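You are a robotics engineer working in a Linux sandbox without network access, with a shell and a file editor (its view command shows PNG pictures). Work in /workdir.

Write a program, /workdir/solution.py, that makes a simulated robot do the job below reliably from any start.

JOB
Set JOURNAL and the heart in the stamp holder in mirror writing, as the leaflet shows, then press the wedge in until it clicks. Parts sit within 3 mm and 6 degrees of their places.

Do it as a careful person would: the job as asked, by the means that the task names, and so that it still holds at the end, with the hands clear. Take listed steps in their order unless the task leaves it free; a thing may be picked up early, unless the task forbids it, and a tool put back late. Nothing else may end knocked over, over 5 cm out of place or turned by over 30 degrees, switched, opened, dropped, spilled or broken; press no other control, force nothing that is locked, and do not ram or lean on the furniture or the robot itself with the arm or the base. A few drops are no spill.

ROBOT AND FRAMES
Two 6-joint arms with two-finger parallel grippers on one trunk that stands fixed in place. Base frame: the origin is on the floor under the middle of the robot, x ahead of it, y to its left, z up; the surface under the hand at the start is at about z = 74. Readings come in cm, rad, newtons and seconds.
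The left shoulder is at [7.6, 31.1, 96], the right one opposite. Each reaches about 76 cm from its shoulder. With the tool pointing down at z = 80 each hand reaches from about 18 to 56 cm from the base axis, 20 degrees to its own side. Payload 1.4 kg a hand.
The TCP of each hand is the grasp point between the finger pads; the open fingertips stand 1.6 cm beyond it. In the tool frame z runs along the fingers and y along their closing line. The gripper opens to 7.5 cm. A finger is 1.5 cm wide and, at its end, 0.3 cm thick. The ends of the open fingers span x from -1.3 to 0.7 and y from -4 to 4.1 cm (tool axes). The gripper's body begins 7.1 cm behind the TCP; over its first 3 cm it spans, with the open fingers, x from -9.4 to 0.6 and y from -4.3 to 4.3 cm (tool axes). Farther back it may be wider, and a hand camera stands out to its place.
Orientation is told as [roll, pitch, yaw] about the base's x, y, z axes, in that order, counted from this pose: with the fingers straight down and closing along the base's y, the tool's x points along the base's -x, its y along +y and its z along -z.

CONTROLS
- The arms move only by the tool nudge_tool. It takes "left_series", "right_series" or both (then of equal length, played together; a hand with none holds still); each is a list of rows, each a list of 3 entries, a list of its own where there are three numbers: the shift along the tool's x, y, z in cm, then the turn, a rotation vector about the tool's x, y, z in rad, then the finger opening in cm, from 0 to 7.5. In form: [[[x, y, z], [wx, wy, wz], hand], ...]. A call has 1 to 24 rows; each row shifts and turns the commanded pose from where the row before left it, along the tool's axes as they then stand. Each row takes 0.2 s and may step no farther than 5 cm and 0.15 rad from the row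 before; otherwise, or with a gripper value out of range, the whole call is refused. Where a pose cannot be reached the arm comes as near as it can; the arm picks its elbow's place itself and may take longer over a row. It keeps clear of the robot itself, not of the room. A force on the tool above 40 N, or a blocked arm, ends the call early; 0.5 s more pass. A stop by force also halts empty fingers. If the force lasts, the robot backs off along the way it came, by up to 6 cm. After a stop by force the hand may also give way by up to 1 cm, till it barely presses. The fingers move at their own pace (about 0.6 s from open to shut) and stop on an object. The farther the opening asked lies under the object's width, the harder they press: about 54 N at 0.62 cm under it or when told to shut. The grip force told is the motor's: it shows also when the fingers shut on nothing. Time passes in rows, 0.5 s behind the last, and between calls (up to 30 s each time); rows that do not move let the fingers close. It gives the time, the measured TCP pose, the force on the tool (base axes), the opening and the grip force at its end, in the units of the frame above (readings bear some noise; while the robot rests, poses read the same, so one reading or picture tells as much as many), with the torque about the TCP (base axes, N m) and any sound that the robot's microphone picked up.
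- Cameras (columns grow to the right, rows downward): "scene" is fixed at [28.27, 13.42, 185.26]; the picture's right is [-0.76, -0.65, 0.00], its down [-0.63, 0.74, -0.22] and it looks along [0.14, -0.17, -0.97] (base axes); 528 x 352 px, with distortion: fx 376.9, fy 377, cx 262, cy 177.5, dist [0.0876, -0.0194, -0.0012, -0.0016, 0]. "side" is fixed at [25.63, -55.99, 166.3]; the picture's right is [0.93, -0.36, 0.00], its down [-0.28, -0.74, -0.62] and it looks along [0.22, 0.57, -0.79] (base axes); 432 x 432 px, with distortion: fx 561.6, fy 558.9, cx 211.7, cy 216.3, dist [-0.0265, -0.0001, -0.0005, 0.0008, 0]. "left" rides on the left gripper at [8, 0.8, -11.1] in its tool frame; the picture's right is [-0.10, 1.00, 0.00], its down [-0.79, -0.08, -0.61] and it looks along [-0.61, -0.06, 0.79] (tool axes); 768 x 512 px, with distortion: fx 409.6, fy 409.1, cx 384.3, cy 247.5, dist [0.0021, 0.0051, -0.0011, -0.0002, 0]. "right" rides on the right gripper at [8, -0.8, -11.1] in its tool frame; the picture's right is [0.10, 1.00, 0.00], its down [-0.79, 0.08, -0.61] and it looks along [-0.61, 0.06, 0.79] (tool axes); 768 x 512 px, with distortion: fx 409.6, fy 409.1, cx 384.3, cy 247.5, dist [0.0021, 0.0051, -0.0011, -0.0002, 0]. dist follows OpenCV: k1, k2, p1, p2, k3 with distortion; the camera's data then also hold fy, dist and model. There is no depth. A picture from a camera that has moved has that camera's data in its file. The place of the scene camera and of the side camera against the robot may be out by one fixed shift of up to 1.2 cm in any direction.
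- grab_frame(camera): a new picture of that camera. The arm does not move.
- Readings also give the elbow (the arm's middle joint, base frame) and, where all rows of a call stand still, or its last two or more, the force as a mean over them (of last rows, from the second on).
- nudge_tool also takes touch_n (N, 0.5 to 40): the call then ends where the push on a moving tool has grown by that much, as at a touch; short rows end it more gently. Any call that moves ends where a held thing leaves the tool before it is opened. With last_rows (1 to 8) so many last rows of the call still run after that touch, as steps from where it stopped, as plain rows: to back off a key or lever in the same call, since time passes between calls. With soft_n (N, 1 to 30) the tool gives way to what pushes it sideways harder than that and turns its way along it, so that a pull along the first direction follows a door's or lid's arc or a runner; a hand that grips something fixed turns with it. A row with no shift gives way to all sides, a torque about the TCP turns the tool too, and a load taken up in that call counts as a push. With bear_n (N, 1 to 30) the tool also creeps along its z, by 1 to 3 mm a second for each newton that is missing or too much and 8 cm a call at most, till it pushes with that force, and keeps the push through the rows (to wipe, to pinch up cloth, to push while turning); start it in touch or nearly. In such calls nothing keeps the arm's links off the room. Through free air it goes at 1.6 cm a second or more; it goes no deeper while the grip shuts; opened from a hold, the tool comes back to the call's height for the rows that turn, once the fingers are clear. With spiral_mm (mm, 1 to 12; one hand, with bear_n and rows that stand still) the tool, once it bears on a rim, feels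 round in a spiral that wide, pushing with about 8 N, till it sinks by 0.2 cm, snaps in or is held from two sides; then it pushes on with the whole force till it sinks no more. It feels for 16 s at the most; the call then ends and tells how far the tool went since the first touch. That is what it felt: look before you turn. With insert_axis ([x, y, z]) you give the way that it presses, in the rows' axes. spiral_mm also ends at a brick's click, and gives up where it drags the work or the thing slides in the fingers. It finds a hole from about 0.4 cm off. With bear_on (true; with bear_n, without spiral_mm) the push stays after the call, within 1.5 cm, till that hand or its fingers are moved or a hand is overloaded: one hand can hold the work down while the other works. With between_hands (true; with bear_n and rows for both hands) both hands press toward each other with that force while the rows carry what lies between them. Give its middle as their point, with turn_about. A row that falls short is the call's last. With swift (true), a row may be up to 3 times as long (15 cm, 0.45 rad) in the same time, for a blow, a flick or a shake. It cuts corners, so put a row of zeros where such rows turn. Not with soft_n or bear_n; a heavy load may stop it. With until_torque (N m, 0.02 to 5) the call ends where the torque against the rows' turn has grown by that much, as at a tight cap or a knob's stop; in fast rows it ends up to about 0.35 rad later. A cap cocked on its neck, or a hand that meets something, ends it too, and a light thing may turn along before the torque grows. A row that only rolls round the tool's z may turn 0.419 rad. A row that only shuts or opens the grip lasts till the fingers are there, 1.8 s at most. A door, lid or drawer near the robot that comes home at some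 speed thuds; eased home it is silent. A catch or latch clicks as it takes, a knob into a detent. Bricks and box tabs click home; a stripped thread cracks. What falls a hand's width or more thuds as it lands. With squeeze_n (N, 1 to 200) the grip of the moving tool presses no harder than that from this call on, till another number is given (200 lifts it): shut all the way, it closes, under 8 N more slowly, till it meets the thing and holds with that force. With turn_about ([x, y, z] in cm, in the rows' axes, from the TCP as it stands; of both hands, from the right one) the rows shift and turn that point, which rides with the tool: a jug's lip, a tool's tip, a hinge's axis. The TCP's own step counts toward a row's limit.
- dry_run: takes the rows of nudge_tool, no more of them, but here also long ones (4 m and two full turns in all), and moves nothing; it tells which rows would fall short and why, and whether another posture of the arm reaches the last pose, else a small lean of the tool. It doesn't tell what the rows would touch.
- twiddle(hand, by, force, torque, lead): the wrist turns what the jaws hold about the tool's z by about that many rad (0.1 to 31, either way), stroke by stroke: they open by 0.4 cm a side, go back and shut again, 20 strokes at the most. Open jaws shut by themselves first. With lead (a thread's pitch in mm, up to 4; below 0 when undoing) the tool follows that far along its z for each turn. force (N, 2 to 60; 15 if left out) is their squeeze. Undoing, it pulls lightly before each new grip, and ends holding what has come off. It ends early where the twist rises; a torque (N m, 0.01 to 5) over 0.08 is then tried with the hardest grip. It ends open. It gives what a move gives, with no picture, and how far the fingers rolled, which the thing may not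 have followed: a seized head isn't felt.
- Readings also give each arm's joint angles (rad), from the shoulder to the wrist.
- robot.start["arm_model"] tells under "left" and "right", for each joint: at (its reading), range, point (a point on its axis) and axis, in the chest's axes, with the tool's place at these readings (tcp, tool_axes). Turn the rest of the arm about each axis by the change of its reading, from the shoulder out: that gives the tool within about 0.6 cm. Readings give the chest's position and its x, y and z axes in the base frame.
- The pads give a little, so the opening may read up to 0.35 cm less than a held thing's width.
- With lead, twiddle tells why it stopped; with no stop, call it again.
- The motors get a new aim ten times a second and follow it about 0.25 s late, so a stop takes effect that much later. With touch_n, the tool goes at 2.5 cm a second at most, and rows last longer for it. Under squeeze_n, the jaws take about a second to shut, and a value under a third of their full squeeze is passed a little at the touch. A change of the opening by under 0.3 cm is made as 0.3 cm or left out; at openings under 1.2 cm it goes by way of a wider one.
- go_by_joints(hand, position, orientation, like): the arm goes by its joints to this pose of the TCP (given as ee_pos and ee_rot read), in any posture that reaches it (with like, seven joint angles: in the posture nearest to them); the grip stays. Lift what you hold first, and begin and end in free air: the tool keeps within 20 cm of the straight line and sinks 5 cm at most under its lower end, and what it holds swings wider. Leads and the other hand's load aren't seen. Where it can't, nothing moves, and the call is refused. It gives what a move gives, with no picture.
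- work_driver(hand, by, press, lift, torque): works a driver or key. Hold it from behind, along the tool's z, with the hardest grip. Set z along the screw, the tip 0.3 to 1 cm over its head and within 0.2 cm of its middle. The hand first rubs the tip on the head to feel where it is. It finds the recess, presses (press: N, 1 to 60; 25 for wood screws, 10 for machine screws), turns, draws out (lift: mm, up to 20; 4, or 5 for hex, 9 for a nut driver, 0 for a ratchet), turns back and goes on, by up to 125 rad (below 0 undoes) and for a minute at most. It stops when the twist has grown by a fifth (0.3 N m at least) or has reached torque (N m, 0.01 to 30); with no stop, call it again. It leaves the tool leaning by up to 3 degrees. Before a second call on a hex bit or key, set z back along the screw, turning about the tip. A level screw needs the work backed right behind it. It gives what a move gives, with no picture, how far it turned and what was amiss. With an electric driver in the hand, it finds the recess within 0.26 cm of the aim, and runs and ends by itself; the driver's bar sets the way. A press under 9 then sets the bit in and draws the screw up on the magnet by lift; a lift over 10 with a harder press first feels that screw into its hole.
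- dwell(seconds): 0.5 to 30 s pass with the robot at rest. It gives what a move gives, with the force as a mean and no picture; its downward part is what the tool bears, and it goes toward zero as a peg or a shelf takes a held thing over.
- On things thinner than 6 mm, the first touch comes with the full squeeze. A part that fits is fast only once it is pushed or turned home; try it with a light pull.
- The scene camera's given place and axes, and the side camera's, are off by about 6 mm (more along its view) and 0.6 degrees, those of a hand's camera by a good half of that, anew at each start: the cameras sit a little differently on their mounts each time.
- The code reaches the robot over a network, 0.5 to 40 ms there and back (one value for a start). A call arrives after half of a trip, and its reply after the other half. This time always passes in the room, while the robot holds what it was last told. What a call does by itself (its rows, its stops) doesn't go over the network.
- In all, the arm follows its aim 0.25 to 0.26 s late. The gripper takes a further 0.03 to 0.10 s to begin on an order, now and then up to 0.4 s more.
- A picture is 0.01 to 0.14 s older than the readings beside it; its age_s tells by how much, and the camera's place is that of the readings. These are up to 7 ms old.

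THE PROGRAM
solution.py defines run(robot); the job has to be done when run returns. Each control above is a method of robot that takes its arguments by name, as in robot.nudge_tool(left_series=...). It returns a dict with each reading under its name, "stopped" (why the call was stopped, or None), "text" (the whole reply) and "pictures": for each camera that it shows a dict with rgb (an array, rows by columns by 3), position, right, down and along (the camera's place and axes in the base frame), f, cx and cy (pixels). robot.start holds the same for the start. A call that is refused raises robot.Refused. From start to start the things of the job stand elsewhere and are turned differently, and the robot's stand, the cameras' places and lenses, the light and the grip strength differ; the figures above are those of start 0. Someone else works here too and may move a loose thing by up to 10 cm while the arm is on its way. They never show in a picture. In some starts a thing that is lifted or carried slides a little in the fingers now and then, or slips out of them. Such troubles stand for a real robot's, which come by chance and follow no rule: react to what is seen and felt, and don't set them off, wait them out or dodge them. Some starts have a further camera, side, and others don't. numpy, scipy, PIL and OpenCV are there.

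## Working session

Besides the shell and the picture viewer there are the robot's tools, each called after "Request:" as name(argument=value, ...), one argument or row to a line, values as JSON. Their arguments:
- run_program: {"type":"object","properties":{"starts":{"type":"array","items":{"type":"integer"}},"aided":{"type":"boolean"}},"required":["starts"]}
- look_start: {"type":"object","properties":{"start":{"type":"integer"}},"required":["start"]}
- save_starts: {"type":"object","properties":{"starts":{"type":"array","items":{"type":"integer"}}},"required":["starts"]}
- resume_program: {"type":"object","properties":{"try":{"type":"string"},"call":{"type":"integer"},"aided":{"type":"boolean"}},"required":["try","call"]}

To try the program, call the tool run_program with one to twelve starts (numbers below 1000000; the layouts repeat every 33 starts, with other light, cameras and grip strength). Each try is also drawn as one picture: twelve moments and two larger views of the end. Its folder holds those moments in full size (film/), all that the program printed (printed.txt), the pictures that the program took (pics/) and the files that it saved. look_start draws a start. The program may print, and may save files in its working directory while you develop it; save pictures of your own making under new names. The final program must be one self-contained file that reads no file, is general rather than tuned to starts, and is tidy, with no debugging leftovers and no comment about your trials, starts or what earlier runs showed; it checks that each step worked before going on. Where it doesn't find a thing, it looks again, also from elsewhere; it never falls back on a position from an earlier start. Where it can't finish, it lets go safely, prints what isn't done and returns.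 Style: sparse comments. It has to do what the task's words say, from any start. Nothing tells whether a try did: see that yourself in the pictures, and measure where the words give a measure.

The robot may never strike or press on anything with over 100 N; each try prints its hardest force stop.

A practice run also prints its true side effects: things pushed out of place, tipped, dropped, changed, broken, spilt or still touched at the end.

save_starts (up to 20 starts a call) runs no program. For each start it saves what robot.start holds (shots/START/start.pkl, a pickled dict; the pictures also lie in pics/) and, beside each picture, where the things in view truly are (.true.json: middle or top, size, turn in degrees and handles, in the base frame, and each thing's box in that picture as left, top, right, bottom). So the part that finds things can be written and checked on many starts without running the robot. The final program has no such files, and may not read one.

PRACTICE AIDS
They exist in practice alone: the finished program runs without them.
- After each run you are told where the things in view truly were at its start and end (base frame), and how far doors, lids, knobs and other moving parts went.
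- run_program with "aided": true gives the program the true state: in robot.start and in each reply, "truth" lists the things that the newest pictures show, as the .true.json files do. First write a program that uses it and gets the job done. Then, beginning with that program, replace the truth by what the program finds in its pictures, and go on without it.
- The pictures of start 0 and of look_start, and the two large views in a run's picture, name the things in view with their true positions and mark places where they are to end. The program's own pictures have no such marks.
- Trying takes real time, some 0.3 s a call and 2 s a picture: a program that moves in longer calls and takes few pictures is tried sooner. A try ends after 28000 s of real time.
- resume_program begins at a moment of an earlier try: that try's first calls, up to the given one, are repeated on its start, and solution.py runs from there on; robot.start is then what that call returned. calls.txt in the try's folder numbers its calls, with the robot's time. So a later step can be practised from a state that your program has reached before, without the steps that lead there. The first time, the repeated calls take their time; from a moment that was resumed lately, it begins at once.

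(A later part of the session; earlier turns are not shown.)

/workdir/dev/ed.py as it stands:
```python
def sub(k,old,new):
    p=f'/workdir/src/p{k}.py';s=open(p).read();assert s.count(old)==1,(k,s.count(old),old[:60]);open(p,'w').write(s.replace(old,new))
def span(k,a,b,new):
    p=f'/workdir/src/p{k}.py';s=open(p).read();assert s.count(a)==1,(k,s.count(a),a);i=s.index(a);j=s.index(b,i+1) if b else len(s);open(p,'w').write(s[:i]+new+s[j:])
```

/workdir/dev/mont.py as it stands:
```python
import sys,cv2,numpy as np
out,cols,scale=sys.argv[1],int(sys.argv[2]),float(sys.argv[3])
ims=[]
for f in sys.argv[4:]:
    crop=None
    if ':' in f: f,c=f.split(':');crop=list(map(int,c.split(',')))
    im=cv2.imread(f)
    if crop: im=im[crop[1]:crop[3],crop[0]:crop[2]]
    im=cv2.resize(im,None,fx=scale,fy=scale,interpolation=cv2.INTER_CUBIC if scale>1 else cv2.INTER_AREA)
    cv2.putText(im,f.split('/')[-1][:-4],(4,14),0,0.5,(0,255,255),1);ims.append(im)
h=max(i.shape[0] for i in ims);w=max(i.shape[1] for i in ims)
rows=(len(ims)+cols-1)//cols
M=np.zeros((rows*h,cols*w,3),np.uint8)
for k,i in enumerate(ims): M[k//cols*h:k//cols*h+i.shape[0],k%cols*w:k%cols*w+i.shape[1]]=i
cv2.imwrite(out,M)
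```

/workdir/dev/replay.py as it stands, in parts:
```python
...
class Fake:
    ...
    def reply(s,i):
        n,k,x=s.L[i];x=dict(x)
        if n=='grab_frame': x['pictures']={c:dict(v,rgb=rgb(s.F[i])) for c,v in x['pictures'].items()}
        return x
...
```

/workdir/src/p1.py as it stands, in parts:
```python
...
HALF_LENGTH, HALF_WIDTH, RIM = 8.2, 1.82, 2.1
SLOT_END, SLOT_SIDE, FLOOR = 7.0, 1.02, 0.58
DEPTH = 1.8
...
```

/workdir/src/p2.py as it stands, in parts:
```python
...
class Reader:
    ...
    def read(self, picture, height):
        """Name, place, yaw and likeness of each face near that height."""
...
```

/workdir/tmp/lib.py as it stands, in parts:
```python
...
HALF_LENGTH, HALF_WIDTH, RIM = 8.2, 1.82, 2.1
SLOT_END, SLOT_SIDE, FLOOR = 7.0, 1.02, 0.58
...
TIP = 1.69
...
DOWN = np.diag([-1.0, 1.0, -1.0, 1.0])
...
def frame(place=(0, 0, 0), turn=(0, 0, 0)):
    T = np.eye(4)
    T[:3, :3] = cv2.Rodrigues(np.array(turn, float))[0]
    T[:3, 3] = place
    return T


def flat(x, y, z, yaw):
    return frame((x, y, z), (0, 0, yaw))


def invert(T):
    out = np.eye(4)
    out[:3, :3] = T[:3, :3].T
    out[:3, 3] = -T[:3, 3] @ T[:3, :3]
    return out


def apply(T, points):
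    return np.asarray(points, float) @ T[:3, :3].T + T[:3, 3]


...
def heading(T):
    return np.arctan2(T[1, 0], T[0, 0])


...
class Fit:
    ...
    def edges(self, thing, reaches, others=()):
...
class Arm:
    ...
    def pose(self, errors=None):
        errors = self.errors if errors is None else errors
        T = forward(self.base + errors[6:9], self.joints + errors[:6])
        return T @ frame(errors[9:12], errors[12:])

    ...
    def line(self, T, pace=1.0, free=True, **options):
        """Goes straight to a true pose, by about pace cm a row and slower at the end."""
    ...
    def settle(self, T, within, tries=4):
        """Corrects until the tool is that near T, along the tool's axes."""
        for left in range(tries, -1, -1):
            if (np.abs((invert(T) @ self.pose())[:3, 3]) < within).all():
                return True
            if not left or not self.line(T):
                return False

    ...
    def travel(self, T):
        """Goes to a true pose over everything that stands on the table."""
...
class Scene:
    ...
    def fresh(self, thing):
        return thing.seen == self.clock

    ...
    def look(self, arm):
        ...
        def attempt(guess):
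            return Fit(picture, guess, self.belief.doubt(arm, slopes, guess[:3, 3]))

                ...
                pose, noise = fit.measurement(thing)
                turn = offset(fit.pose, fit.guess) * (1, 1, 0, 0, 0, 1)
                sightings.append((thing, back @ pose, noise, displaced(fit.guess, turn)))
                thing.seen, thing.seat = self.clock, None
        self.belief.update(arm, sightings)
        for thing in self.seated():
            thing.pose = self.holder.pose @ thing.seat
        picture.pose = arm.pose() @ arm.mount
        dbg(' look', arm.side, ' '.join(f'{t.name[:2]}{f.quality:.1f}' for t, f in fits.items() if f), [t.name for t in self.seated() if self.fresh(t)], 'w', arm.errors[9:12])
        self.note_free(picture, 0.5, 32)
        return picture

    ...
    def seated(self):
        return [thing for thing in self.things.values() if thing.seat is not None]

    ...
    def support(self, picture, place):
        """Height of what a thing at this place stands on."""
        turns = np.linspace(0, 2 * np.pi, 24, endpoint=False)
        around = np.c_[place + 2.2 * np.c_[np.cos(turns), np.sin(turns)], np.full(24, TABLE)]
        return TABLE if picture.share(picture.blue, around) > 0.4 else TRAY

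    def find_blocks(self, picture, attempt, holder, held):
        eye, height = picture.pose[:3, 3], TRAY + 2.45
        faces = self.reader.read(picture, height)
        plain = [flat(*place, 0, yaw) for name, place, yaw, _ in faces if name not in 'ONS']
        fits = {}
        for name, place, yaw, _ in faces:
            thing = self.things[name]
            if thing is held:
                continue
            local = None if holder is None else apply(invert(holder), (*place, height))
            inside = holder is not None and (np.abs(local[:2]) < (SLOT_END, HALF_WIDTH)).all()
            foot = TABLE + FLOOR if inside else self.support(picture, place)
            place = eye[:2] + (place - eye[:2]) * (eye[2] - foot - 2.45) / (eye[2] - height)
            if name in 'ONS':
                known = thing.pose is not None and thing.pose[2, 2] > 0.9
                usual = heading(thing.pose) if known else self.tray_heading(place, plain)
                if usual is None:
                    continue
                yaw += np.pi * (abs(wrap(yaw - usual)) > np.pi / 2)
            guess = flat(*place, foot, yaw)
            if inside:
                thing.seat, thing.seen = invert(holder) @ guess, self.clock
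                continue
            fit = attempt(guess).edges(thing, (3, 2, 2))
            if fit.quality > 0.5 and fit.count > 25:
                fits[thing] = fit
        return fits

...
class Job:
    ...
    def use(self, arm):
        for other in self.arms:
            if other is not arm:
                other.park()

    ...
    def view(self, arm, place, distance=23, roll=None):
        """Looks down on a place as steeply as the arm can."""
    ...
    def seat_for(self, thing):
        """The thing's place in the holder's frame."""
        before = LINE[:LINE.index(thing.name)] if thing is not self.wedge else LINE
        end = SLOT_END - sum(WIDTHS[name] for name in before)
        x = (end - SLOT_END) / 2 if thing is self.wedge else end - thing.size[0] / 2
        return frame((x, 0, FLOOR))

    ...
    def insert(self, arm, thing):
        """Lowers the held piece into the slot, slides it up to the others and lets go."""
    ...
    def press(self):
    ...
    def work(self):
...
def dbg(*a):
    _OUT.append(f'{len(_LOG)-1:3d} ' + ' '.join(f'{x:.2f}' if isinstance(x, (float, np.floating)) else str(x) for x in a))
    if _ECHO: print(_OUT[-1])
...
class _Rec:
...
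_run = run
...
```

```bash
cd /workdir; cat src/p5.py; cat dev/shim.py dev/replay.py dev/build.py dev/ed.py
```

```text
class Grip:
    """A way to hold a thing: the tool's pose in the thing's frame and the jaws' openings."""

    def __init__(self, arm, tool, span, cost):
        self.arm, self.tool, self.span, self.cost = arm, tool, span, cost
        self.opening = None


def leaning(yaw, tilt, pad):
    """Tool pose with the middle of the pads at a point; a positive tilt lowers the camera."""
    return (flat(*pad, yaw) @ DOWN @ frame(turn=(0, -tilt, 0))) @ frame((0.1, 0, -1.0))


def finger_points(opening):
    return np.array([[x, side * (opening / 2 + y), z]
                     for z, back, thick in ((TIP, -0.47, 0.28), (1.0, -1.1, 0.4), (0.3, -1.7, 0.52),
                                            (-0.6, -2.5, 0.68), (-1.7, -3.5, 1.0))
                     for x in np.linspace(back, 0.62, 5) for y in (0, thick) for side in (-1, 1)])


class Job:
    STANDOFF = frame((-0.8, 0, -7.2))

    def __init__(self, robot):
        self.robot = robot
        self.arms = [Arm(robot, side) for side in ('left', 'right')]
        self.scene = Scene(robot, self.arms)
        self.things, self.holder, self.wedge = self.scene.things, self.scene.holder, self.scene.wedge
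        self.todo = ['set ' + name for name in LINE] + ['press the wedge in']

    def use(self, arm):
        for other in self.arms:
            if other is not arm:
                other.park()

    def nearer(self, place):
        return min(self.arms, key=lambda arm: np.linalg.norm(arm.base[:2] - place[:2]))

    def view(self, arm, place, distance=23, roll=None):
        """Looks down on a place as steeply as the arm can."""
        point = np.append(place[:2], TRAY + 1.5)
        azimuth = np.arctan2(*(point - arm.base)[1::-1])
        ray = np.array([-0.39, 0, 0.92])
        options = []
        for yaw, lean, pitch, more in itertools.product(
                np.arange(-4, 5) * 0.4, (0, 0.2, 0.4, 0.6), (-0.2, 0, 0.2), (0, 4, 9, 15)):
            T = (frame(turn=(0, 0, azimuth)) @ frame(turn=(0, -lean, 0)) @ flat(0, 0, 0, yaw)
                 @ DOWN @ frame(turn=(0, pitch, 0)))
            T[:3, 3] = point - T[:3, :3] @ (arm.mount[:3, 3] + (distance + more) * ray)
            if arm.leeway(T) > 0.1 and T[0, 3] > 22 and arm.lowest(T) > SAFE + 1.5:
                turn = 0.1 * np.abs(arm.solve(T) - arm.joints).max() if roll is None else abs(yaw - roll)
                options.append((np.arccos(-T[2, :3] @ ray) ** 2 + 0.04 * more + 0.4 * turn, T))
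        if options:
            self.use(arm)
            arm.order = arm.order if arm.held else 7.5
            arm.travel(min(options, key=lambda option: option[0])[1])
            self.scene.look(arm)

    def survey(self):
        """Looks at each tray from several sides, which also shows the arms' errors."""
        for arm in self.arms:
            arm.park()
        marks = self.scene.overview()
        dbg('marks', [(p.round(), round(a)) for p, a in marks])
        for arm in self.arms:
            small = [place for place, area in marks if area < 25 and self.nearer(place) is arm]
            middle = np.median(small, axis=0) if len(small) > 2 else np.array([49, 23 * arm.sign])
            for roll in (0, 1.2 * arm.sign, -1.2 * arm.sign):
                self.view(arm, middle, 25, roll)
                known = [thing.pose[:2, 3] for thing in self.things.values()
                         if thing is not self.holder and thing.pose is not None
                         and np.linalg.norm(thing.pose[:2, 3] - middle) < 17]
                if known:
                    middle = np.mean(known, axis=0)

    def find(self, thing):
        """Looks for a thing where it was, then at unexplained patches, then all over."""
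        def places():
            if thing.pose is not None:
                yield thing.middle()[:2], 22
            for arm in self.arms:
                arm.park()
            others = [other.middle()[:2] for other in self.things.values()
                      if other is not thing and other.pose is not None]
            size = 70 if thing is self.holder else 5
            for place, area in sorted(self.scene.overview(), key=lambda m: abs(np.log(m[1] / size)))[:20]:
                if size / 6 < area < size * 6 and all(np.linalg.norm(place - p) > 2.5 for p in others):
                    yield place, 22
            for y, x in itertools.product((34, 17, 0, -17, -34), (30, 47, 64)):
                yield np.array([x, y]), 27

        for place, distance in places():
            dbg('find', thing.name, place)
            for roll in (None, 1.2, -1.2)[:3 if distance < 25 else 1]:
                self.view(self.nearer(place), place, distance, roll)
                if self.scene.fresh(thing):
                    return
        raise Failure(f'cannot find the {thing.name}')

    def clear(self, T, opening, thing):
        """Whether the hand at this pose stays off the table and the other things."""
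        if apply(T, BULK)[:, 2].min() < TRAY + 2.9:
            return False
        points = apply(T, finger_points(opening))
        for other in self.things.values():
            if other is not thing and other.pose is not None:
                local = apply(invert(other.pose), points)[:, None]
                gap = np.maximum(other.boxes[:, 0] - local, local - other.boxes[:, 1]).max(2)
                if gap.min() < 0.15:
                    return False
        return True

    def usable(self, grip, thing, pose):
        """Whether the grip can be made or undone with the thing at this pose."""
        T, arm = pose @ grip.tool, grip.arm
        if min(arm.leeway(P) for P in (T, raised(T, 2.5), T @ self.STANDOFF)) < 0.03:
            return None
        for play in (1.6, 1.1, 0.7):
            if self.clear(T, grip.span + play, thing):
                return grip.span + play
        return None

    def setting_grips(self, thing):
        """Upright grips that leave the side towards the red end free of the fingers."""
        width, _, top = thing.size
        for arm in self.arms:
            if thing is self.wedge:
                for yaw in (0, np.pi):
                    yield Grip(arm, flat(0, 0, top - 1.0 + TIP, yaw) @ DOWN @ frame((0.05, 0, 0)), DEPTH, 0)
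            else:
                for yaw, back in ((0, 1.3), (np.pi, 0.72)):
                    yield Grip(arm, flat(width / 2 - back, 0, top - 1.1 + TIP, yaw) @ DOWN, DEPTH, 0)

    def moving_grips(self, thing, pose):
        """Any firm grips, leaning ones too."""
        tilts = (0, 0.2, 0.35, 0.5, 0.6, 0.68, 0.74, 0.8)
        for arm, tilt, turn in itertools.product(self.arms, tilts, (0, np.pi)):
            if thing is self.holder:
                for x in (0, -2.5, 2.5, -5, 5, -7.2, 7.2):
                    yield Grip(arm, leaning(turn, tilt, (x, 0, 1.45)), 2 * HALF_WIDTH,
                               tilt + abs(x) / 12)
                for x in (-7.6, 7.6) if tilt > 0.45 else ():
                    tool = leaning(turn + np.pi / 2, tilt, (x, 0, 0))
                    tip = apply(tool, (0.6, 0, TIP))
                    yield Grip(arm, displaced(tool, (0, -tip[1], RIM - 0.72 - tip[2])),
                               HALF_LENGTH - SLOT_END, tilt + 2)
            else:
                for across, span in ((0, DEPTH), (np.pi / 2, thing.size[0])):
                    yield Grip(arm, leaning(turn + across, tilt, (0, 0, thing.size[2] - 0.7)), span, tilt)

    def choose(self, thing, pose, grips):
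        """The usable ones of these grips, the easiest first."""
        usable = []
        for grip in grips:
            grip.opening = self.usable(grip, thing, pose)
            if grip.opening:
                leeway = grip.arm.leeway(pose @ grip.tool)
                grip.cost += max(0, 0.25 - leeway) + 0.5 * (grip.span + 1.6 - grip.opening)
                grip.cost += 0.1 * (grip.arm is not self.nearer(pose[:3, 3]))
                usable.append(grip)
        return sorted(usable, key=lambda grip: grip.cost)

    def fits(self, thing, pose, room, margin):
        line = np.linspace(-1, 1, 9)[:, None] * (max(0, thing.size[0] - thing.size[1]) / 2, 0, 0)
        return read_plan(room, Scene.GRID, apply(pose, line)).min() > margin

    def resting_places(self, thing, near):
        """Free poses on the table, those near a given place first."""
        room = self.scene.room(thing)
        spots = np.array(list(itertools.product(np.arange(25, 56, 2.0), np.arange(-42, 43, 2.0))))
        free = read_plan(room, Scene.GRID, spots)
        cost = np.linalg.norm(spots - near[:2], axis=1) - 3 * np.minimum(free, 6)
        for spot in [spots[k] for k in np.argsort(cost) if free[k] > 3.4][:120]:
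            poses = [flat(*spot, TABLE, yaw) for yaw in np.arange(24) * np.pi / 12]
            yield [pose for pose in poses if self.fits(thing, pose, room, 3.4)]

    def detour(self, thing, near, onward):
        """A grip and a resting place from which the thing can be taken in a better way."""
        grips = self.choose(thing, thing.pose, self.moving_grips(thing, thing.pose))
        for grip in grips[:12]:
            for poses in self.resting_places(thing, near):
                options = []
                for pose in poses:
                    if self.usable(grip, thing, pose):
                        then = onward(pose)
                        if then:
                            leeway = min(grip.arm.leeway(pose @ grip.tool), 0.4)
                            turn = abs(grip.arm.solve(pose @ grip.tool)[5]
                                       - grip.arm.solve(thing.pose @ grip.tool)[5])
                            options.append((then.cost - leeway + 0.05 * turn, pose))
                if options:
                    return grip, min(options, key=lambda option: option[0])[1]
        raise Failure(f'cannot get hold of the {thing.name}')

    def pick(self, thing, grip):
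        """Takes the thing; false if it is not where it was expected or was missed."""
        arm, scene = grip.arm, self.scene
        expected = thing.pose
        dbg('PICK', thing.name, arm.side, thing.pose[:3, 3], heading(thing.pose), 'tilt', np.arccos(-grip.tool[2, 2]), 'span', grip.span, 'at', grip.tool[:3, 3])
        self.use(arm)
        arm.order = min(7.5, grip.span + 3.2)
        arm.travel(thing.pose @ grip.tool @ self.STANDOFF)
        scene.look(arm)
        if not scene.fresh(thing):
            self.find(thing)
            return False
        moved = offset(thing.pose, expected)
        if (np.linalg.norm(moved[:3]) > 1.5 or np.linalg.norm(moved[3:]) > 0.2
                or arm.leeway(thing.pose @ grip.tool) < 0):
            return False
        T = thing.pose @ grip.tool
        arm.order = grip.opening
        near = T @ frame((0.3, 0, -2.3))
        arm.line(near, 1.5)
        arm.settle(near, (0.2, 0.15, 0.3), 3)
        if not arm.line(T, 0.7, False):
            return False
        if np.linalg.norm(offset(T, arm.pose())[:3]) > 0.6:
            dbg(' blocked', (invert(T) @ arm.pose())[:3, 3])
            arm.line(T @ self.STANDOFF, 1.5)
            return False
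        arm.settle(T, (0.12, 0.15, 0.12), 3)
        dbg(' at grip', (invert(T) @ arm.pose())[:3, 3])
        before = arm.pose()
        arm.fingers(0)
        dbg(' shut', arm.opening, (invert(T) @ arm.pose())[:3, 3])
        scene.belief.loosen(thing, thing.pose)
        if abs(arm.opening - grip.span + 0.1) > 0.3:
            arm.fingers(grip.opening)
            arm.line(T @ self.STANDOFF, 1.5)
            return False
        # The jaws centre the thing and square it; along them it stays where it was.
        slip = offset(invert(before) @ thing.pose, invert(grip.tool)) * (1, 0, 1, 0, 1, 0)
        centre = invert(before) @ T
        slip[[0, 2]] = centre[[0, 2], 3]
        arm.held, arm.grip = thing, invert(frame(slip[:3], slip[3:]) @ invert(grip.tool))
        arm.release, arm.sure, thing.seat = grip.opening, True, None
        return True

    def lost(self, arm):
        """Notes where a thing has left the fingers, if it has."""
        if arm.held is None:
            return True
        if arm.holds():
            return False
        thing = arm.held
        place = thing.middle(arm.pose() @ invert(arm.grip))
        print(f'the {thing.name} slipped out of the fingers')
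        self.scene.belief.loosen(thing, flat(*place[:2], TABLE, heading(arm.pose() @ invert(arm.grip))))
        arm.held = None
        self.find(thing)
        return True

    def let_go(self, arm):
        thing = arm.held
        pose = arm.pose() @ invert(arm.grip)
        arm.fingers(arm.release)
        arm.held = None
        return thing, pose

    def put(self, arm, pose):
        """Sets the held thing down on the table."""
        dbg('PUT', arm.held.name, pose[:3, 3], heading(pose))
        arm.travel(raised(pose @ arm.grip, 2.2))
        if self.lost(arm):
            return
        self.scene.look(arm)
        T = raised(pose @ arm.grip, 0.05)
        arm.line(T, 0.6, False)
        arm.settle(T, (0.3, 0.3, 0.15), 1)
        if self.lost(arm):
            return
        thing, held = self.let_go(arm)
        self.scene.belief.loosen(thing, flat(*held[:2, 3], TABLE, heading(held)))
        arm.line(arm.pose() @ frame((0, 0, -2.5)), 0.8)
        arm.order = min(7.5, arm.order + 1.6)
        arm.line(T @ self.STANDOFF, 1.5)
        self.scene.look(arm)
        if not self.scene.fresh(thing):
            self.find(thing)

    def workable(self, pose):
        """Whether both hands can stand upright over the whole slot."""
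        return all(arm.leeway(pose @ flat(x, 0, z, yaw) @ DOWN) > 0.15
                   for arm, yaw in zip(self.arms, (0, np.pi)) for x in (-7, 7) for z in (4, 9))

    def bring_holder(self):
        holder = self.holder

        def direct(pose, grips):
            options = [(grip.cost + 0.3 * max(0, 0.3 - grip.arm.leeway(goal @ grip.tool)) + cost, grip, goal)
                       for grip in self.choose(holder, pose, grips)[:25] for cost, goal in goals
                       if self.usable(grip, holder, goal)]
            return min(options, key=lambda option: option[0])[1:] if options else (None, None)

        def onward(pose):
            return direct(pose, [grip for grip in self.moving_grips(holder, pose) if grip.cost == 0])[0]

        for _ in range(9):
            if holder.pose is None:
                self.find(holder)
            if self.workable(holder.pose):
                return
            room = self.scene.room(holder)
            goals = [(0.05 * np.hypot(x - 28, y) + abs(turn), flat(x, y, TABLE, turn - np.pi / 2))
                     for x in np.arange(24, 46, 2) for y in np.arange(-9, 10, 3) for turn in (-0.2, 0, 0.2)]
            goals = [(cost, goal) for cost, goal in sorted(goals, key=lambda goal: goal[0])
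                     if self.fits(holder, goal, room, 3.6) and self.workable(goal)][:5]
            if not goals:
                raise Failure('no room for the holder within reach')
            grip, goal = direct(holder.pose, self.moving_grips(holder, holder.pose))
            if grip is None or grip.cost > 2:
                first = self.detour(holder, goals[0][1][:3, 3], onward)
                if grip is None or first[0].cost < grip.cost - 1:
                    grip, goal = first
            if self.pick(holder, grip):
                self.put(grip.arm, goal)
        raise Failure('cannot bring the holder within reach')

    def seat_for(self, thing):
        """The thing's place in the holder's frame."""
        before = LINE[:LINE.index(thing.name)] if thing is not self.wedge else LINE
        end = SLOT_END - sum(WIDTHS[name] for name in before)
        x = (end - SLOT_END) / 2 if thing is self.wedge else end - thing.size[0] / 2
        return frame((x, 0, FLOOR))

    def sits(self, thing):
        if thing.seat is None:
            return False
        wrong = offset(thing.seat, self.seat_for(thing))
        dbg('sits', thing.name, wrong)
        return abs(wrong[0]) < 0.35 and np.linalg.norm(wrong[3:]) < 0.3

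    def set_piece(self, thing):
        def direct(pose):
            goal = self.holder.pose @ self.seat_for(thing)
            for grip in self.choose(thing, pose, self.setting_grips(thing)):
                goals = (goal, goal @ flat(0, 0, 0, np.pi))[:1 + (thing is self.wedge)]
                if any(min(grip.arm.leeway(raised(T @ grip.tool, z)) for z in (0, 5)) > 0.05 for T in goals):
                    return grip
            return None

        for _ in range(10):
            if thing.pose is None:
                self.find(thing)
            if self.sits(thing):
                return
            grip = direct(thing.pose)
            if grip:
                if self.pick(thing, grip):
                    self.insert(grip.arm, thing)
            else:
                near = 0.4 * thing.pose[:3, 3] + 0.6 * self.holder.pose[:3, 3]
                grip, rest = self.detour(thing, near, direct)
                if self.pick(thing, grip):
                    self.put(grip.arm, rest)
        raise Failure(f'cannot set the {thing.name}')

    def insert(self, arm, thing):
        """Lowers the held piece into the slot, slides it up to the others and lets go."""
        scene, holder = self.scene, self.holder
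        seat = self.seat_for(thing)
        if thing is self.wedge:
            turned = seat @ flat(0, 0, 0, np.pi)
            seat = max((seat, turned), key=lambda T: arm.leeway(holder.pose @ T @ arm.grip))
        gap = 0 if thing is self.wedge else 0.5

        def tool(back, height):
            return holder.pose @ displaced(seat, (-back, 0, height - FLOOR)) @ arm.grip

        def standing():
            return offset(invert(holder.pose) @ arm.pose() @ invert(arm.grip), seat) + (0, 0, FLOOR, 0, 0, 0)

        for attempt in range(6):
            # From here the end of the holder on the camera's side is in the picture.
            lookout = np.sign((seat @ arm.grip)[0, 0]) * 3.6 - (seat @ arm.grip)[0, 3]
            scene.belief.loosen(holder, holder.pose)
            arm.travel(tool(-lookout, RIM + 2.6))
            if self.lost(arm):
                return
            scene.look(arm)
            dbg('INSERT', thing.name, standing(), scene.belief.vagueness(holder, arm))
            if not scene.fresh(holder) or scene.belief.vagueness(holder, arm) > 0.3:
                self.find(holder)
                continue
            arm.line(tool(gap, RIM + 1.8), 1.5)
            arm.settle(tool(gap, RIM + 1.8), (0.15, 0.15, 0.3), 2)
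            arm.line(tool(gap, RIM + 0.65), 0.4)
            if self.lost(arm):
                return
            pre = standing()  #D
            scene.look(arm)
            dbg('  hover', pre[:3], standing())
            arm.line(tool(gap, RIM + 0.25), 0.2)
            dbg('  low', standing())
            arm.settle(tool(gap, RIM + 0.2), (0.2, 0.06, 0.3), 3)
            for _ in range(4):
                arm.line(tool(gap, RIM - 0.45), 0.25, False)
                dbg('  down', standing(), arm.reply[arm.side + '_wrist_force'])
                if standing()[2] < RIM - 0.25:
                    break
            else:
                scene.look(arm)
                dbg('  stuck', standing())
                continue
            break
        else:
            raise Failure(f'the {thing.name} does not go into the slot')
        depth = max(FLOOR + 0.05, RIM + 0.22 - (arm.grip[2, 3] - TIP))
        arm.line(tool(gap, depth), 0.3, False)
        dbg('  deep', standing(), depth)
        for _ in range(3 if gap else 0):
            arm.line(tool(-0.15, depth), 0.2, False)
            if standing()[0] > 0.05:
                break
        dbg('  slid', standing(), arm.reply[arm.side + '_wrist_force'])
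        if self.lost(arm):
            return
        self.let_go(arm)
        thing.seat = seat
        scene.belief.loosen(holder, holder.pose)
        T = arm.pose()
        arm.line(raised(T, 1.6), 0.6)
        arm.order = 5.5
        arm.line(T @ self.STANDOFF, 1.5)
        scene.look(arm)

    def press(self):
        arm = self.arms[1]
        self.use(arm)
        seat = self.holder.pose @ self.seat_for(self.wedge)
        def tool(z):
            return seat @ flat(0, 0, z - FLOOR + TIP, np.pi) @ DOWN
        arm.order = 0
        arm.travel(tool(5.5))
        arm.settle(tool(5.5))
        self.scene.look(arm)
        seat = self.holder.pose @ self.seat_for(self.wedge)
        for z in np.arange(4.4, -1.5, -0.4):
            ok = arm.line(tool(z), 0.5, False)
            dbg('press', z, (invert(self.holder.pose) @ arm.pose())[:3, 3] - (0, 0, TIP), arm.reply['right_wrist_force'], [l for l in arm.reply['text'].split('\n') if not l.startswith(('left', 'right', 'chest', 'time'))])
            if not ok or 'click' in arm.reply['text']:
                break
        arm.line(tool(6), 1.0)
        self.view(arm, self.holder.pose[:3, 3], 20)

    def work(self):
        self.survey()
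        self.bring_holder()
        for name in LINE:
            self.set_piece(self.things[name])
            self.todo.pop(0)
        self.set_piece(self.wedge)
        self.press()
        self.todo.pop(0)


def run(robot):
    job = Job(robot)
    try:
        job.work()
    except (Failure, robot.Refused) as trouble:
        print('stopped:', trouble)
    for arm in job.arms:
        arm.park()
    print('not done: ' + ', '.join(job.todo) if job.todo else 'done')


import pickle as _pk, traceback as _tb, time as _tm
np.set_printoptions(suppress=True, precision=2, linewidth=200)
_LOG = []; _OUT = []
def dbg(*a):
    _OUT.append(f'{len(_LOG)-1:3d} ' + ' '.join(f'{x:.2f}' if isinstance(x, (float, np.floating)) else str(x) for x in a))
    if _ECHO: print(_OUT[-1])
_ECHO = False
class _Rec:
    def __init__(s, r):
        s._r = r; s.start = r.start; s.Refused = r.Refused; _LOG.append(('start', {}, s._slim(r.start)))
    def _slim(s, x):
        x = dict(x)
        if x.get('pictures'): x['pictures'] = {k: {a: b for a, b in v.items() if a != 'rgb'} for k, v in x['pictures'].items()}
        return x
    def __getattr__(s, n):
        def f(**k):
            x = getattr(s._r, n)(**k); _LOG.append((n, k, s._slim(x))); return x
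        return f
_run = run
def run(robot):
    t0 = _tm.time()
    try: _run(_Rec(robot))
    except Exception: print(_tb.format_exc()[-1200:])
    _pk.dump(_LOG, open('log.pkl', 'wb')); open('dbg.txt', 'w').write('\n'.join(_OUT) + '\n')
    print('calls', len(_LOG), 'real', round(_tm.time() - t0))
import sys,os,glob,pickle,numpy as np,cv2
sys.path.insert(0,'/workdir/tmp')
def folder(n):
    return n if os.path.isdir(str(n)) else glob.glob(f'/workdir/runs/{n}*')[0]
def load(n):
    d=folder(n);L=pickle.load(open(d+'/log.pkl','rb'))
    files=[f for f in sorted(glob.glob(d+'/pics/*.png'),key=lambda f:int(os.path.basename(f).split('_')[0])) if not os.path.basename(f).startswith('000')]
    idx=[i for i,e in enumerate(L) if e[0]=='grab_frame']
    return d,L,dict(zip(idx,files))
def rgb(f): return cv2.imread(f)[...,::-1].copy()
class End(BaseException): pass
class Fake:
    Refused=type('Refused',(Exception,),{})
    def __init__(s,n,stop=None):
        s.d,s.L,s.F=load(n);s.i=0;s.stop=stop;s.start=dict(s.L[0][2])
        s.start['pictures']={k:dict(v,rgb=rgb(f'{s.d}/pics/000_{k}.png')) for k,v in s.start['pictures'].items()}
    def reply(s,i):
        n,k,x=s.L[i];x=dict(x)
        if n=='grab_frame': x['pictures']={c:dict(v,rgb=rgb(s.F[i])) for c,v in x['pictures'].items()}
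        return x
    def __getattr__(s,n):
        def f(**k):
            s.i+=1
            if s.i>=len(s.L) or (s.stop and s.i>s.stop) or s.L[s.i][0]!=n or set(k)!=set(s.L[s.i][1]): raise End(s.i)
            return s.reply(s.i)
        return f
def overlay(lib,pic,items,im=None,z=1):
    im=cv2.resize(np.clip(pic.rgb*1.3,0,255).astype(np.uint8)[...,::-1],None,fx=z,fy=z,interpolation=cv2.INTER_CUBIC) if im is None else im
    for th,T in items:
        P,_=lib.sample(lib.apply(T,th.edges),.25);P=P[~lib.hidden(P,pic.pose[:3,3],th,T,-.02)]
        for u,ok in zip((pic.project(P)+.5)*z,pic.shows(P)): cv2.circle(im,tuple(u.astype(int)),1,(0,255,0) if ok else (0,0,255),-1)
    return im
if __name__=='__main__':
    d,L,F=load(sys.argv[1]);cols,sc=sys.argv[2:4];out=[]
    for a in sys.argv[4:]:
        i,_,c=a.partition(':');out.append(F[int(i)]+(':'+c if c else ''))
    os.system(f'python /workdir/dev/mont.py /workdir/tmp/a.png {cols} {sc} '+' '.join(out))
import sys,re
src=''.join(open(f'/workdir/src/p{k}.py').read() for k in (1,2,3,4,5))
open('/workdir/tmp/lib.py','w').write(src+open('/workdir/dev/shim.py').read())
if 'final' in sys.argv: out=''.join(l for l in src.splitlines(True) if not re.match(r'\s*dbg\(',l) and not l.rstrip().endswith('#D'))
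else: out=src+open('/workdir/dev/shim.py').read()+(open(sys.argv[1]).read() if len(sys.argv)>1 else '')
compile(out,'solution.py','exec');open('/workdir/solution.py','w').write(out);print(len(out.splitlines()),'lines')
def sub(k,old,new):
    p=f'/workdir/src/p{k}.py';s=open(p).read();assert s.count(old)==1,(k,s.count(old),old[:60]);open(p,'w').write(s.replace(old,new))
def span(k,a,b,new):
    p=f'/workdir/src/p{k}.py';s=open(p).read();assert s.count(a)==1,(k,s.count(a),a);i=s.index(a);j=s.index(b,i+1) if b else len(s);open(p,'w').write(s[:i]+new+s[j:])
```

```bash
cd /workdir; cat > tmp/e.py <<'EOF'
import sys; sys.path.insert(0,'dev')
from ed import *
span(4,"            local = None if holder is None else","            if name in 'ONS':",
"""            ray = np.append(place, height) - eye
            inside = False
            if holder is not None:
                origin, way = apply(invert(holder), eye), ray @ holder[:3, :3]
                local = origin + way * (FLOOR + 2.45 - origin[2]) / way[2]
                inside = (np.abs(local[:2]) < (SLOT_END, HALF_WIDTH)).all()
            foot = self.support(picture, place)
            place = (eye + ray * (foot + 2.45 - eye[2]) / ray[2])[:2]
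""")
sub(4,"""            guess = flat(*place, foot, yaw)
            if inside:
                thing.seat, thing.seen = invert(holder) @ guess, self.clock
                continue
            fit = attempt(guess).edges(thing, (3, 2, 2))
""","""            if inside:
                thing.seat, thing.seen = flat(*local[:2], FLOOR, yaw - heading(holder)), self.clock
                continue
            fit = attempt(flat(*place, foot, yaw)).edges(thing, (3, 2, 2))
""")
sub(4,"[t.name for t in self.seated() if self.fresh(t)]","' '.join(f'{t.name}@{t.seat[0, 3]:.2f},{t.seat[1, 3]:.2f}' for t in self.seated() if self.fresh(t))")
sub(5,"return abs(wrong[0]) < 0.35 and","return abs(wrong[0]) < 0.6 and")
sub(5,"arm.line(tool(-0.15, depth), 0.2, False)","arm.line(tool(-0.25, depth), 0.2, False)")
span(5,"    def press(self):","    def work(self):",'''    def press(self):
        arm = self.arms[0]
        self.use(arm)
        seat = self.holder.pose @ self.seat_for(self.wedge)
        def tool(z):
            return seat @ flat(0, 0, z + TIP - FLOOR, np.pi / 2) @ DOWN @ frame((-0.06, 0, 0))
        arm.order = 0
        arm.travel(tool(5.5))
        arm.settle(tool(5.5), 0.1)
        self.scene.look(arm)
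        seat = self.holder.pose @ self.seat_for(self.wedge)
        for z in np.arange(4.4, -1.5, -0.3):
            ok = arm.line(tool(z), 0.5, False)
            dbg('press', z, (invert(self.holder.pose) @ arm.pose())[:3, 3] - (0, 0, TIP), arm.reply['left_wrist_force'], [l for l in arm.reply['text'].split('\\n') if not l.startswith(('left', 'right', 'chest', 'time'))], [k for k in arm.reply if not k.startswith(('left', 'right', 'chest', 'time'))])
            if not ok or 'click' in arm.reply['text']:
                break
        arm.line(tool(6), 1.0)
        self.view(arm, self.holder.pose[:3, 3], 20)

''')
EOF
python tmp/e.py; cat >> dev/shim.py <<'EOF'
_init0 = _Rec.__init__
def _init(s, r):
    _init0(s, r)
    if 'left' not in (r.start.get('pictures') or {}) or 'right' not in r.start['pictures']:
        s.start = dict(r.dwell(seconds=0.5)); s.start['pictures'] = {c: r.grab_frame(camera=c)['pictures'][c] for c in ('left', 'right')}
_Rec.__init__ = _init
EOF
python dev/build.py; cat > tmp/r.py <<'EOF'
import sys; sys.path[:0]=['dev','tmp']
from replay import *
import lib
try: lib._run(Fake('011'))
except End as e: print('end',e)
print('\n'.join(l for l in lib._OUT if '@' in l or 'sits' in l))
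EOF
python tmp/r.py
```

```text
1465 lines
end 94
 -1  look left ho0.8 U0.8 R0.8 S0.7 J@6.53,0.02 w [0.03 0.06 0.02]
 -1 sits J [0.13 0.02 0.   0.   0.   0.01]
 -1  look left ho0.7 U0.8 R0.8 S0.7 J@6.63,0.05 O@4.93,0.04 w [-0.    0.02  0.01]
 -1 sits O [-0.01  0.04  0.    0.    0.    0.01]
 -1  look right ho0.6 U0.9 R0.8 J@6.17,-0.21 O@4.48,-0.29 w [-0.02 -0.02 -0.01]
 -1  look right ho0.7 J@6.22,-0.01 O@4.54,-0.02 w [0.   0.   0.01]
 -1  look right ho0.7 J@6.18,-0.02 w [-0.01 -0.02  0.  ]
 -1  look right ho0.7 J@6.25,0.00 O@4.62,-0.01 U@2.78,-0.02 w [-0.   -0.   -0.01]
 -1 sits U [-0.5  -0.02  0.    0.    0.    0.01]
```

```bash
cd /workdir; ls runs/011_start8 shots/8 shots/8/pics; python -c "
import json,glob
f=glob.glob('shots/8/pics/*scene.true.json')[0]
print(open(f).read()[:2500])"; grep -v '^ *$' runs/011_start8/printed.txt | head -30
```

```text
runs/011_start8:
calls.txt
dbg.txt
film
film.png
log.pkl
pics
printed.txt
solution.py

shots/8:
pics
start.pkl

shots/8/pics:
000_left.json
000_left.png
000_left.true.json
000_right.json
000_right.png
000_right.true.json
000_scene.json
000_scene.png
000_scene.true.json
000_side.json
000_side.png
000_side.true.json
{"time_s": 0.0, "things": [{"name": "stamp holder", "centre": [51.2, 0.3, 75.0], "size": [16.4, 3.6, 2.1], "yaw": -165.0, "tilt": 0, "foot_top_z": [74.0, 76.1], "box": [250, 150, 277, 193]}, {"name": "letter j block", "centre": [50.6, 14.1, 75.6], "size": [1.2, 1.8, 2.5], "yaw": -89.0, "tilt": 0, "foot_top_z": [74.4, 76.9], "box": [222, 138, 229, 146]}, {"name": "letter o block", "centre": [44.6, 14.0, 75.6], "size": [1.7, 1.8, 2.5], "yaw": -89.0, "tilt": 0, "foot_top_z": [74.4, 76.9], "box": [205, 149, 214, 159]}, {"name": "letter u block", "centre": [38.5, -11.0, 75.6], "size": [1.6, 1.8, 2.5], "yaw": -99.0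, "tilt": 0, "foot_top_z": [74.4, 76.9]}, {"name": "letter r block", "centre": [44.4, -11.9, 75.6], "size": [1.6, 1.8, 2.5], "yaw": -99.0, "tilt": 0, "foot_top_z": [74.4, 76.9], "box": [260, 216, 268, 225]}, {"name": "letter n block", "centre": [44.4, 19.5, 75.6], "size": [1.7, 1.8, 2.5], "yaw": -89.0, "tilt": 0, "foot_top_z": [74.4, 76.9], "box": [194, 136, 203, 146]}, {"name": "letter a block", "centre": [50.3, 25.1, 75.6], "size": [1.6, 1.8, 2.5], "yaw": -89.0, "tilt": 0, "foot_top_z": [74.4, 76.9], "box": [199, 112, 207, 121]}, {"name": "letter l block", "centre": [44.3, 25.0, 75.6], "size": [1.4, 1.8, 2.5], "yaw": -89.0, "tilt": 0, "foot_top_z": [74.4, 76.9], "box": [183, 124, 191, 133]}, {"name": "heart block", "centre": [37.6, -16.4, 75.6], "size": [1.5, 1.8, 2.5], "yaw": -99.0, "tilt": 0, "foot_top_z": [74.4, 76.9], "box": [252, 243, 260, 252]}, {"name": "locking wedge", "centre": [36.7, -21.8, 75.5], "size": [1.4, 1.8, 2.2], "yaw": -99.0, "tilt": 0, "foot_top_z": [74.4, 76.6], "box": [261, 261, 269, 269]}, {"name": "white type tray", "centre": [40.5, -16.9, 74.4], "size": [20.0, 14.0, 0.9], "yaw": -99.0, "tilt": 0, "foot_top_z": [74.0, 74.9], "box": [242, 201, 304, 286]}, {"name": "grey type tray", "centre": [47.4, 19.5, 74.4], "size": [20.0, 14.0, 0.9], "yaw": -89.0, "tilt": 0, "foot_top_z": [74.0, 74.9], "box": [172, 100, 244, 174]}, {"name": "letter s block", "centre": [43.5, -17.4, 75.6], "size": [1.3, 1.8, 2.5], "yaw": -99.0, "tilt": 0, "foot_top_z": [74.4, 76.9], "box": [270, 233, 278, 241]}, {"name": "letter e block", "centre": [50.4, 19.6, 75.6], "size": [1.5, 1.8, 2.5], "yaw": -89.0, "tilt": 0, "foot_top_z": [74.4, 76.9], "box": [210, 124, 218, 133]}, {"name": "letter t block", "centre": [42.6, -22.8, 75.6], "size": [1.4, 1.8, 2.5], "yaw": -99.0, "tilt":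 0, "foot_top_z": [74.4, 76.9], "box": [280, 249, 288, 258]}]}
stopped: cannot get hold of the U
not done: set U, set R, set N, set A, set L, set heart, press the wedge in
calls 94 real 87
```

```bash
cd /workdir; python dev/replay.py 011 2 1.6 92:200,0,600,300 29:200,0,600,300 72:368,100,768,400 69:200,0,600,300
```

```text
(no output)
```

View /workdir/tmp/a.png

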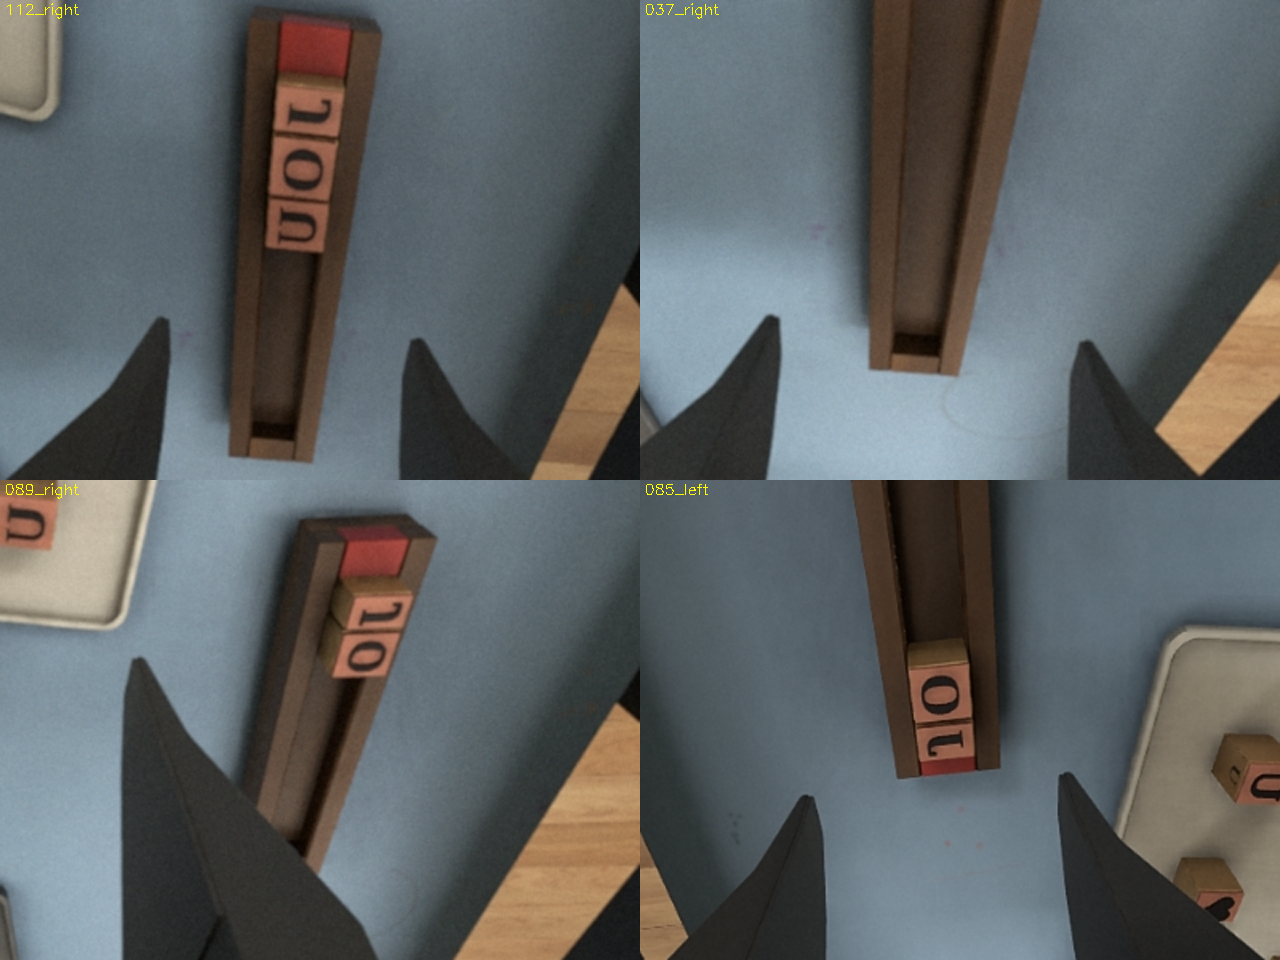

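```bash
cd /workdir; sed -i 's/SLOT_END, SLOT_SIDE, FLOOR = 7.0, 1.02, 0.58/SLOT_END, SLOT_SIDE, FLOOR = 7.0, 1.02, 1.0/' src/p1.py; python dev/build.py; sed -i "s/if '@' in l or 'sits' in l/if '@' in l or 'sits' in l or 'ends' in l/" tmp/r.py; python tmp/r.py
```

```text
1465 lines
end 37
 -1    holder 0.83 186 ends 19 19 True
 -1    holder 0.95 42 ends 14 16 True
 -1    holder 1.00 19 ends 0 0 True
 -1    holder 0.85 92 ends 27 28 True
 -1    holder 0.34 186 ends 0 0 True
 -1    holder 0.83 109 ends 22 28 True
 -1    holder 0.51 293 ends 19 27 True
 -1    holder 0.83 274 ends 23 23 True
 -1    holder 0.81 252 ends 27 28 True
```

Request:
run_program(
  starts=[8],
)

```text
start 8: the program ran to its end; ended at 346 s after 252 calls; force stops 0; side effects: type a is still touched; picture: runs/012_start8/film.png
truly, at the start (base frame, cm): stamp holder middle [51.2, 0.3, 75.0], turned -165.0 degrees; letter j block middle [50.6, 14.1, 75.6], turned -89.0 degrees; letter o block middle [44.6, 14.0, 75.6], turned -89.0 degrees; letter u block middle [38.5, -11.0, 75.6], turned -99.0 degrees; letter r block middle [44.4, -11.9, 75.6], turned -99.0 degrees; letter n block middle [44.4, 19.5, 75.6], turned -89.0 degrees; letter a block middle [50.3, 25.1, 75.6], turned -89.0 degrees; letter l block middle [44.3, 25.0, 75.6], turned -89.0 degrees; heart block middle [37.6, -16.4, 75.6], turned -99.0 degrees; locking wedge middle [36.7, -21.8, 75.5], turned -99.0 degrees; white type tray middle [40.5, -16.9, 74.4], turned -99.0 degrees; grey type tray middle [47.4, 19.5, 74.4], turned -89.0 degrees; letter s block middle [43.5, -17.4, 75.6], turned -99.0 degrees; letter e block middle [50.4, 19.6, 75.6], turned -89.0 degrees; letter t block middle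 [42.6, -22.8, 75.6], turned -99.0 degrees
truly, at the end (base frame, cm): stamp holder middle [27.3, -3.3, 75.0], turned -89.0 degrees; letter j block middle [27.4, -9.7, 76.2], turned -89.0 degrees; letter o block middle [27.4, -8.2, 76.2], turned -89.0 degrees; letter u block middle [27.3, -6.5, 76.2], turned -89.0 degrees; letter r block middle [27.3, -4.9, 76.2], turned -89.0 degrees; letter n block middle [27.3, -2.1, 75.8], turned 11.0 degrees; letter a block middle [23.8, -47.9, 89.9], turned 179.0 degrees; letter l block middle [44.3, 25.0, 75.6], turned -89.0 degrees; heart block middle [37.6, -16.4, 75.6], turned -99.0 degrees; locking wedge middle [36.7, -21.8, 75.5], turned -99.0 degrees; letter t block middle [42.6, -22.8, 75.6], turned -99.0 degrees; white type tray middle [40.5, -16.9, 74.4], turned -99.0 degrees; letter s block middle [43.5, -17.4, 75.6], turned -99.0 degrees; grey type tray middle [47.4, 19.5, 74.4], turned -89.0 degrees; letter e block middle [50.4, 19.6, 75.6], turned -89.0 degrees
stopped: the A does not go into the slot
not done: set A, set L, set heart, press the wedge in
calls 253 real 253
```

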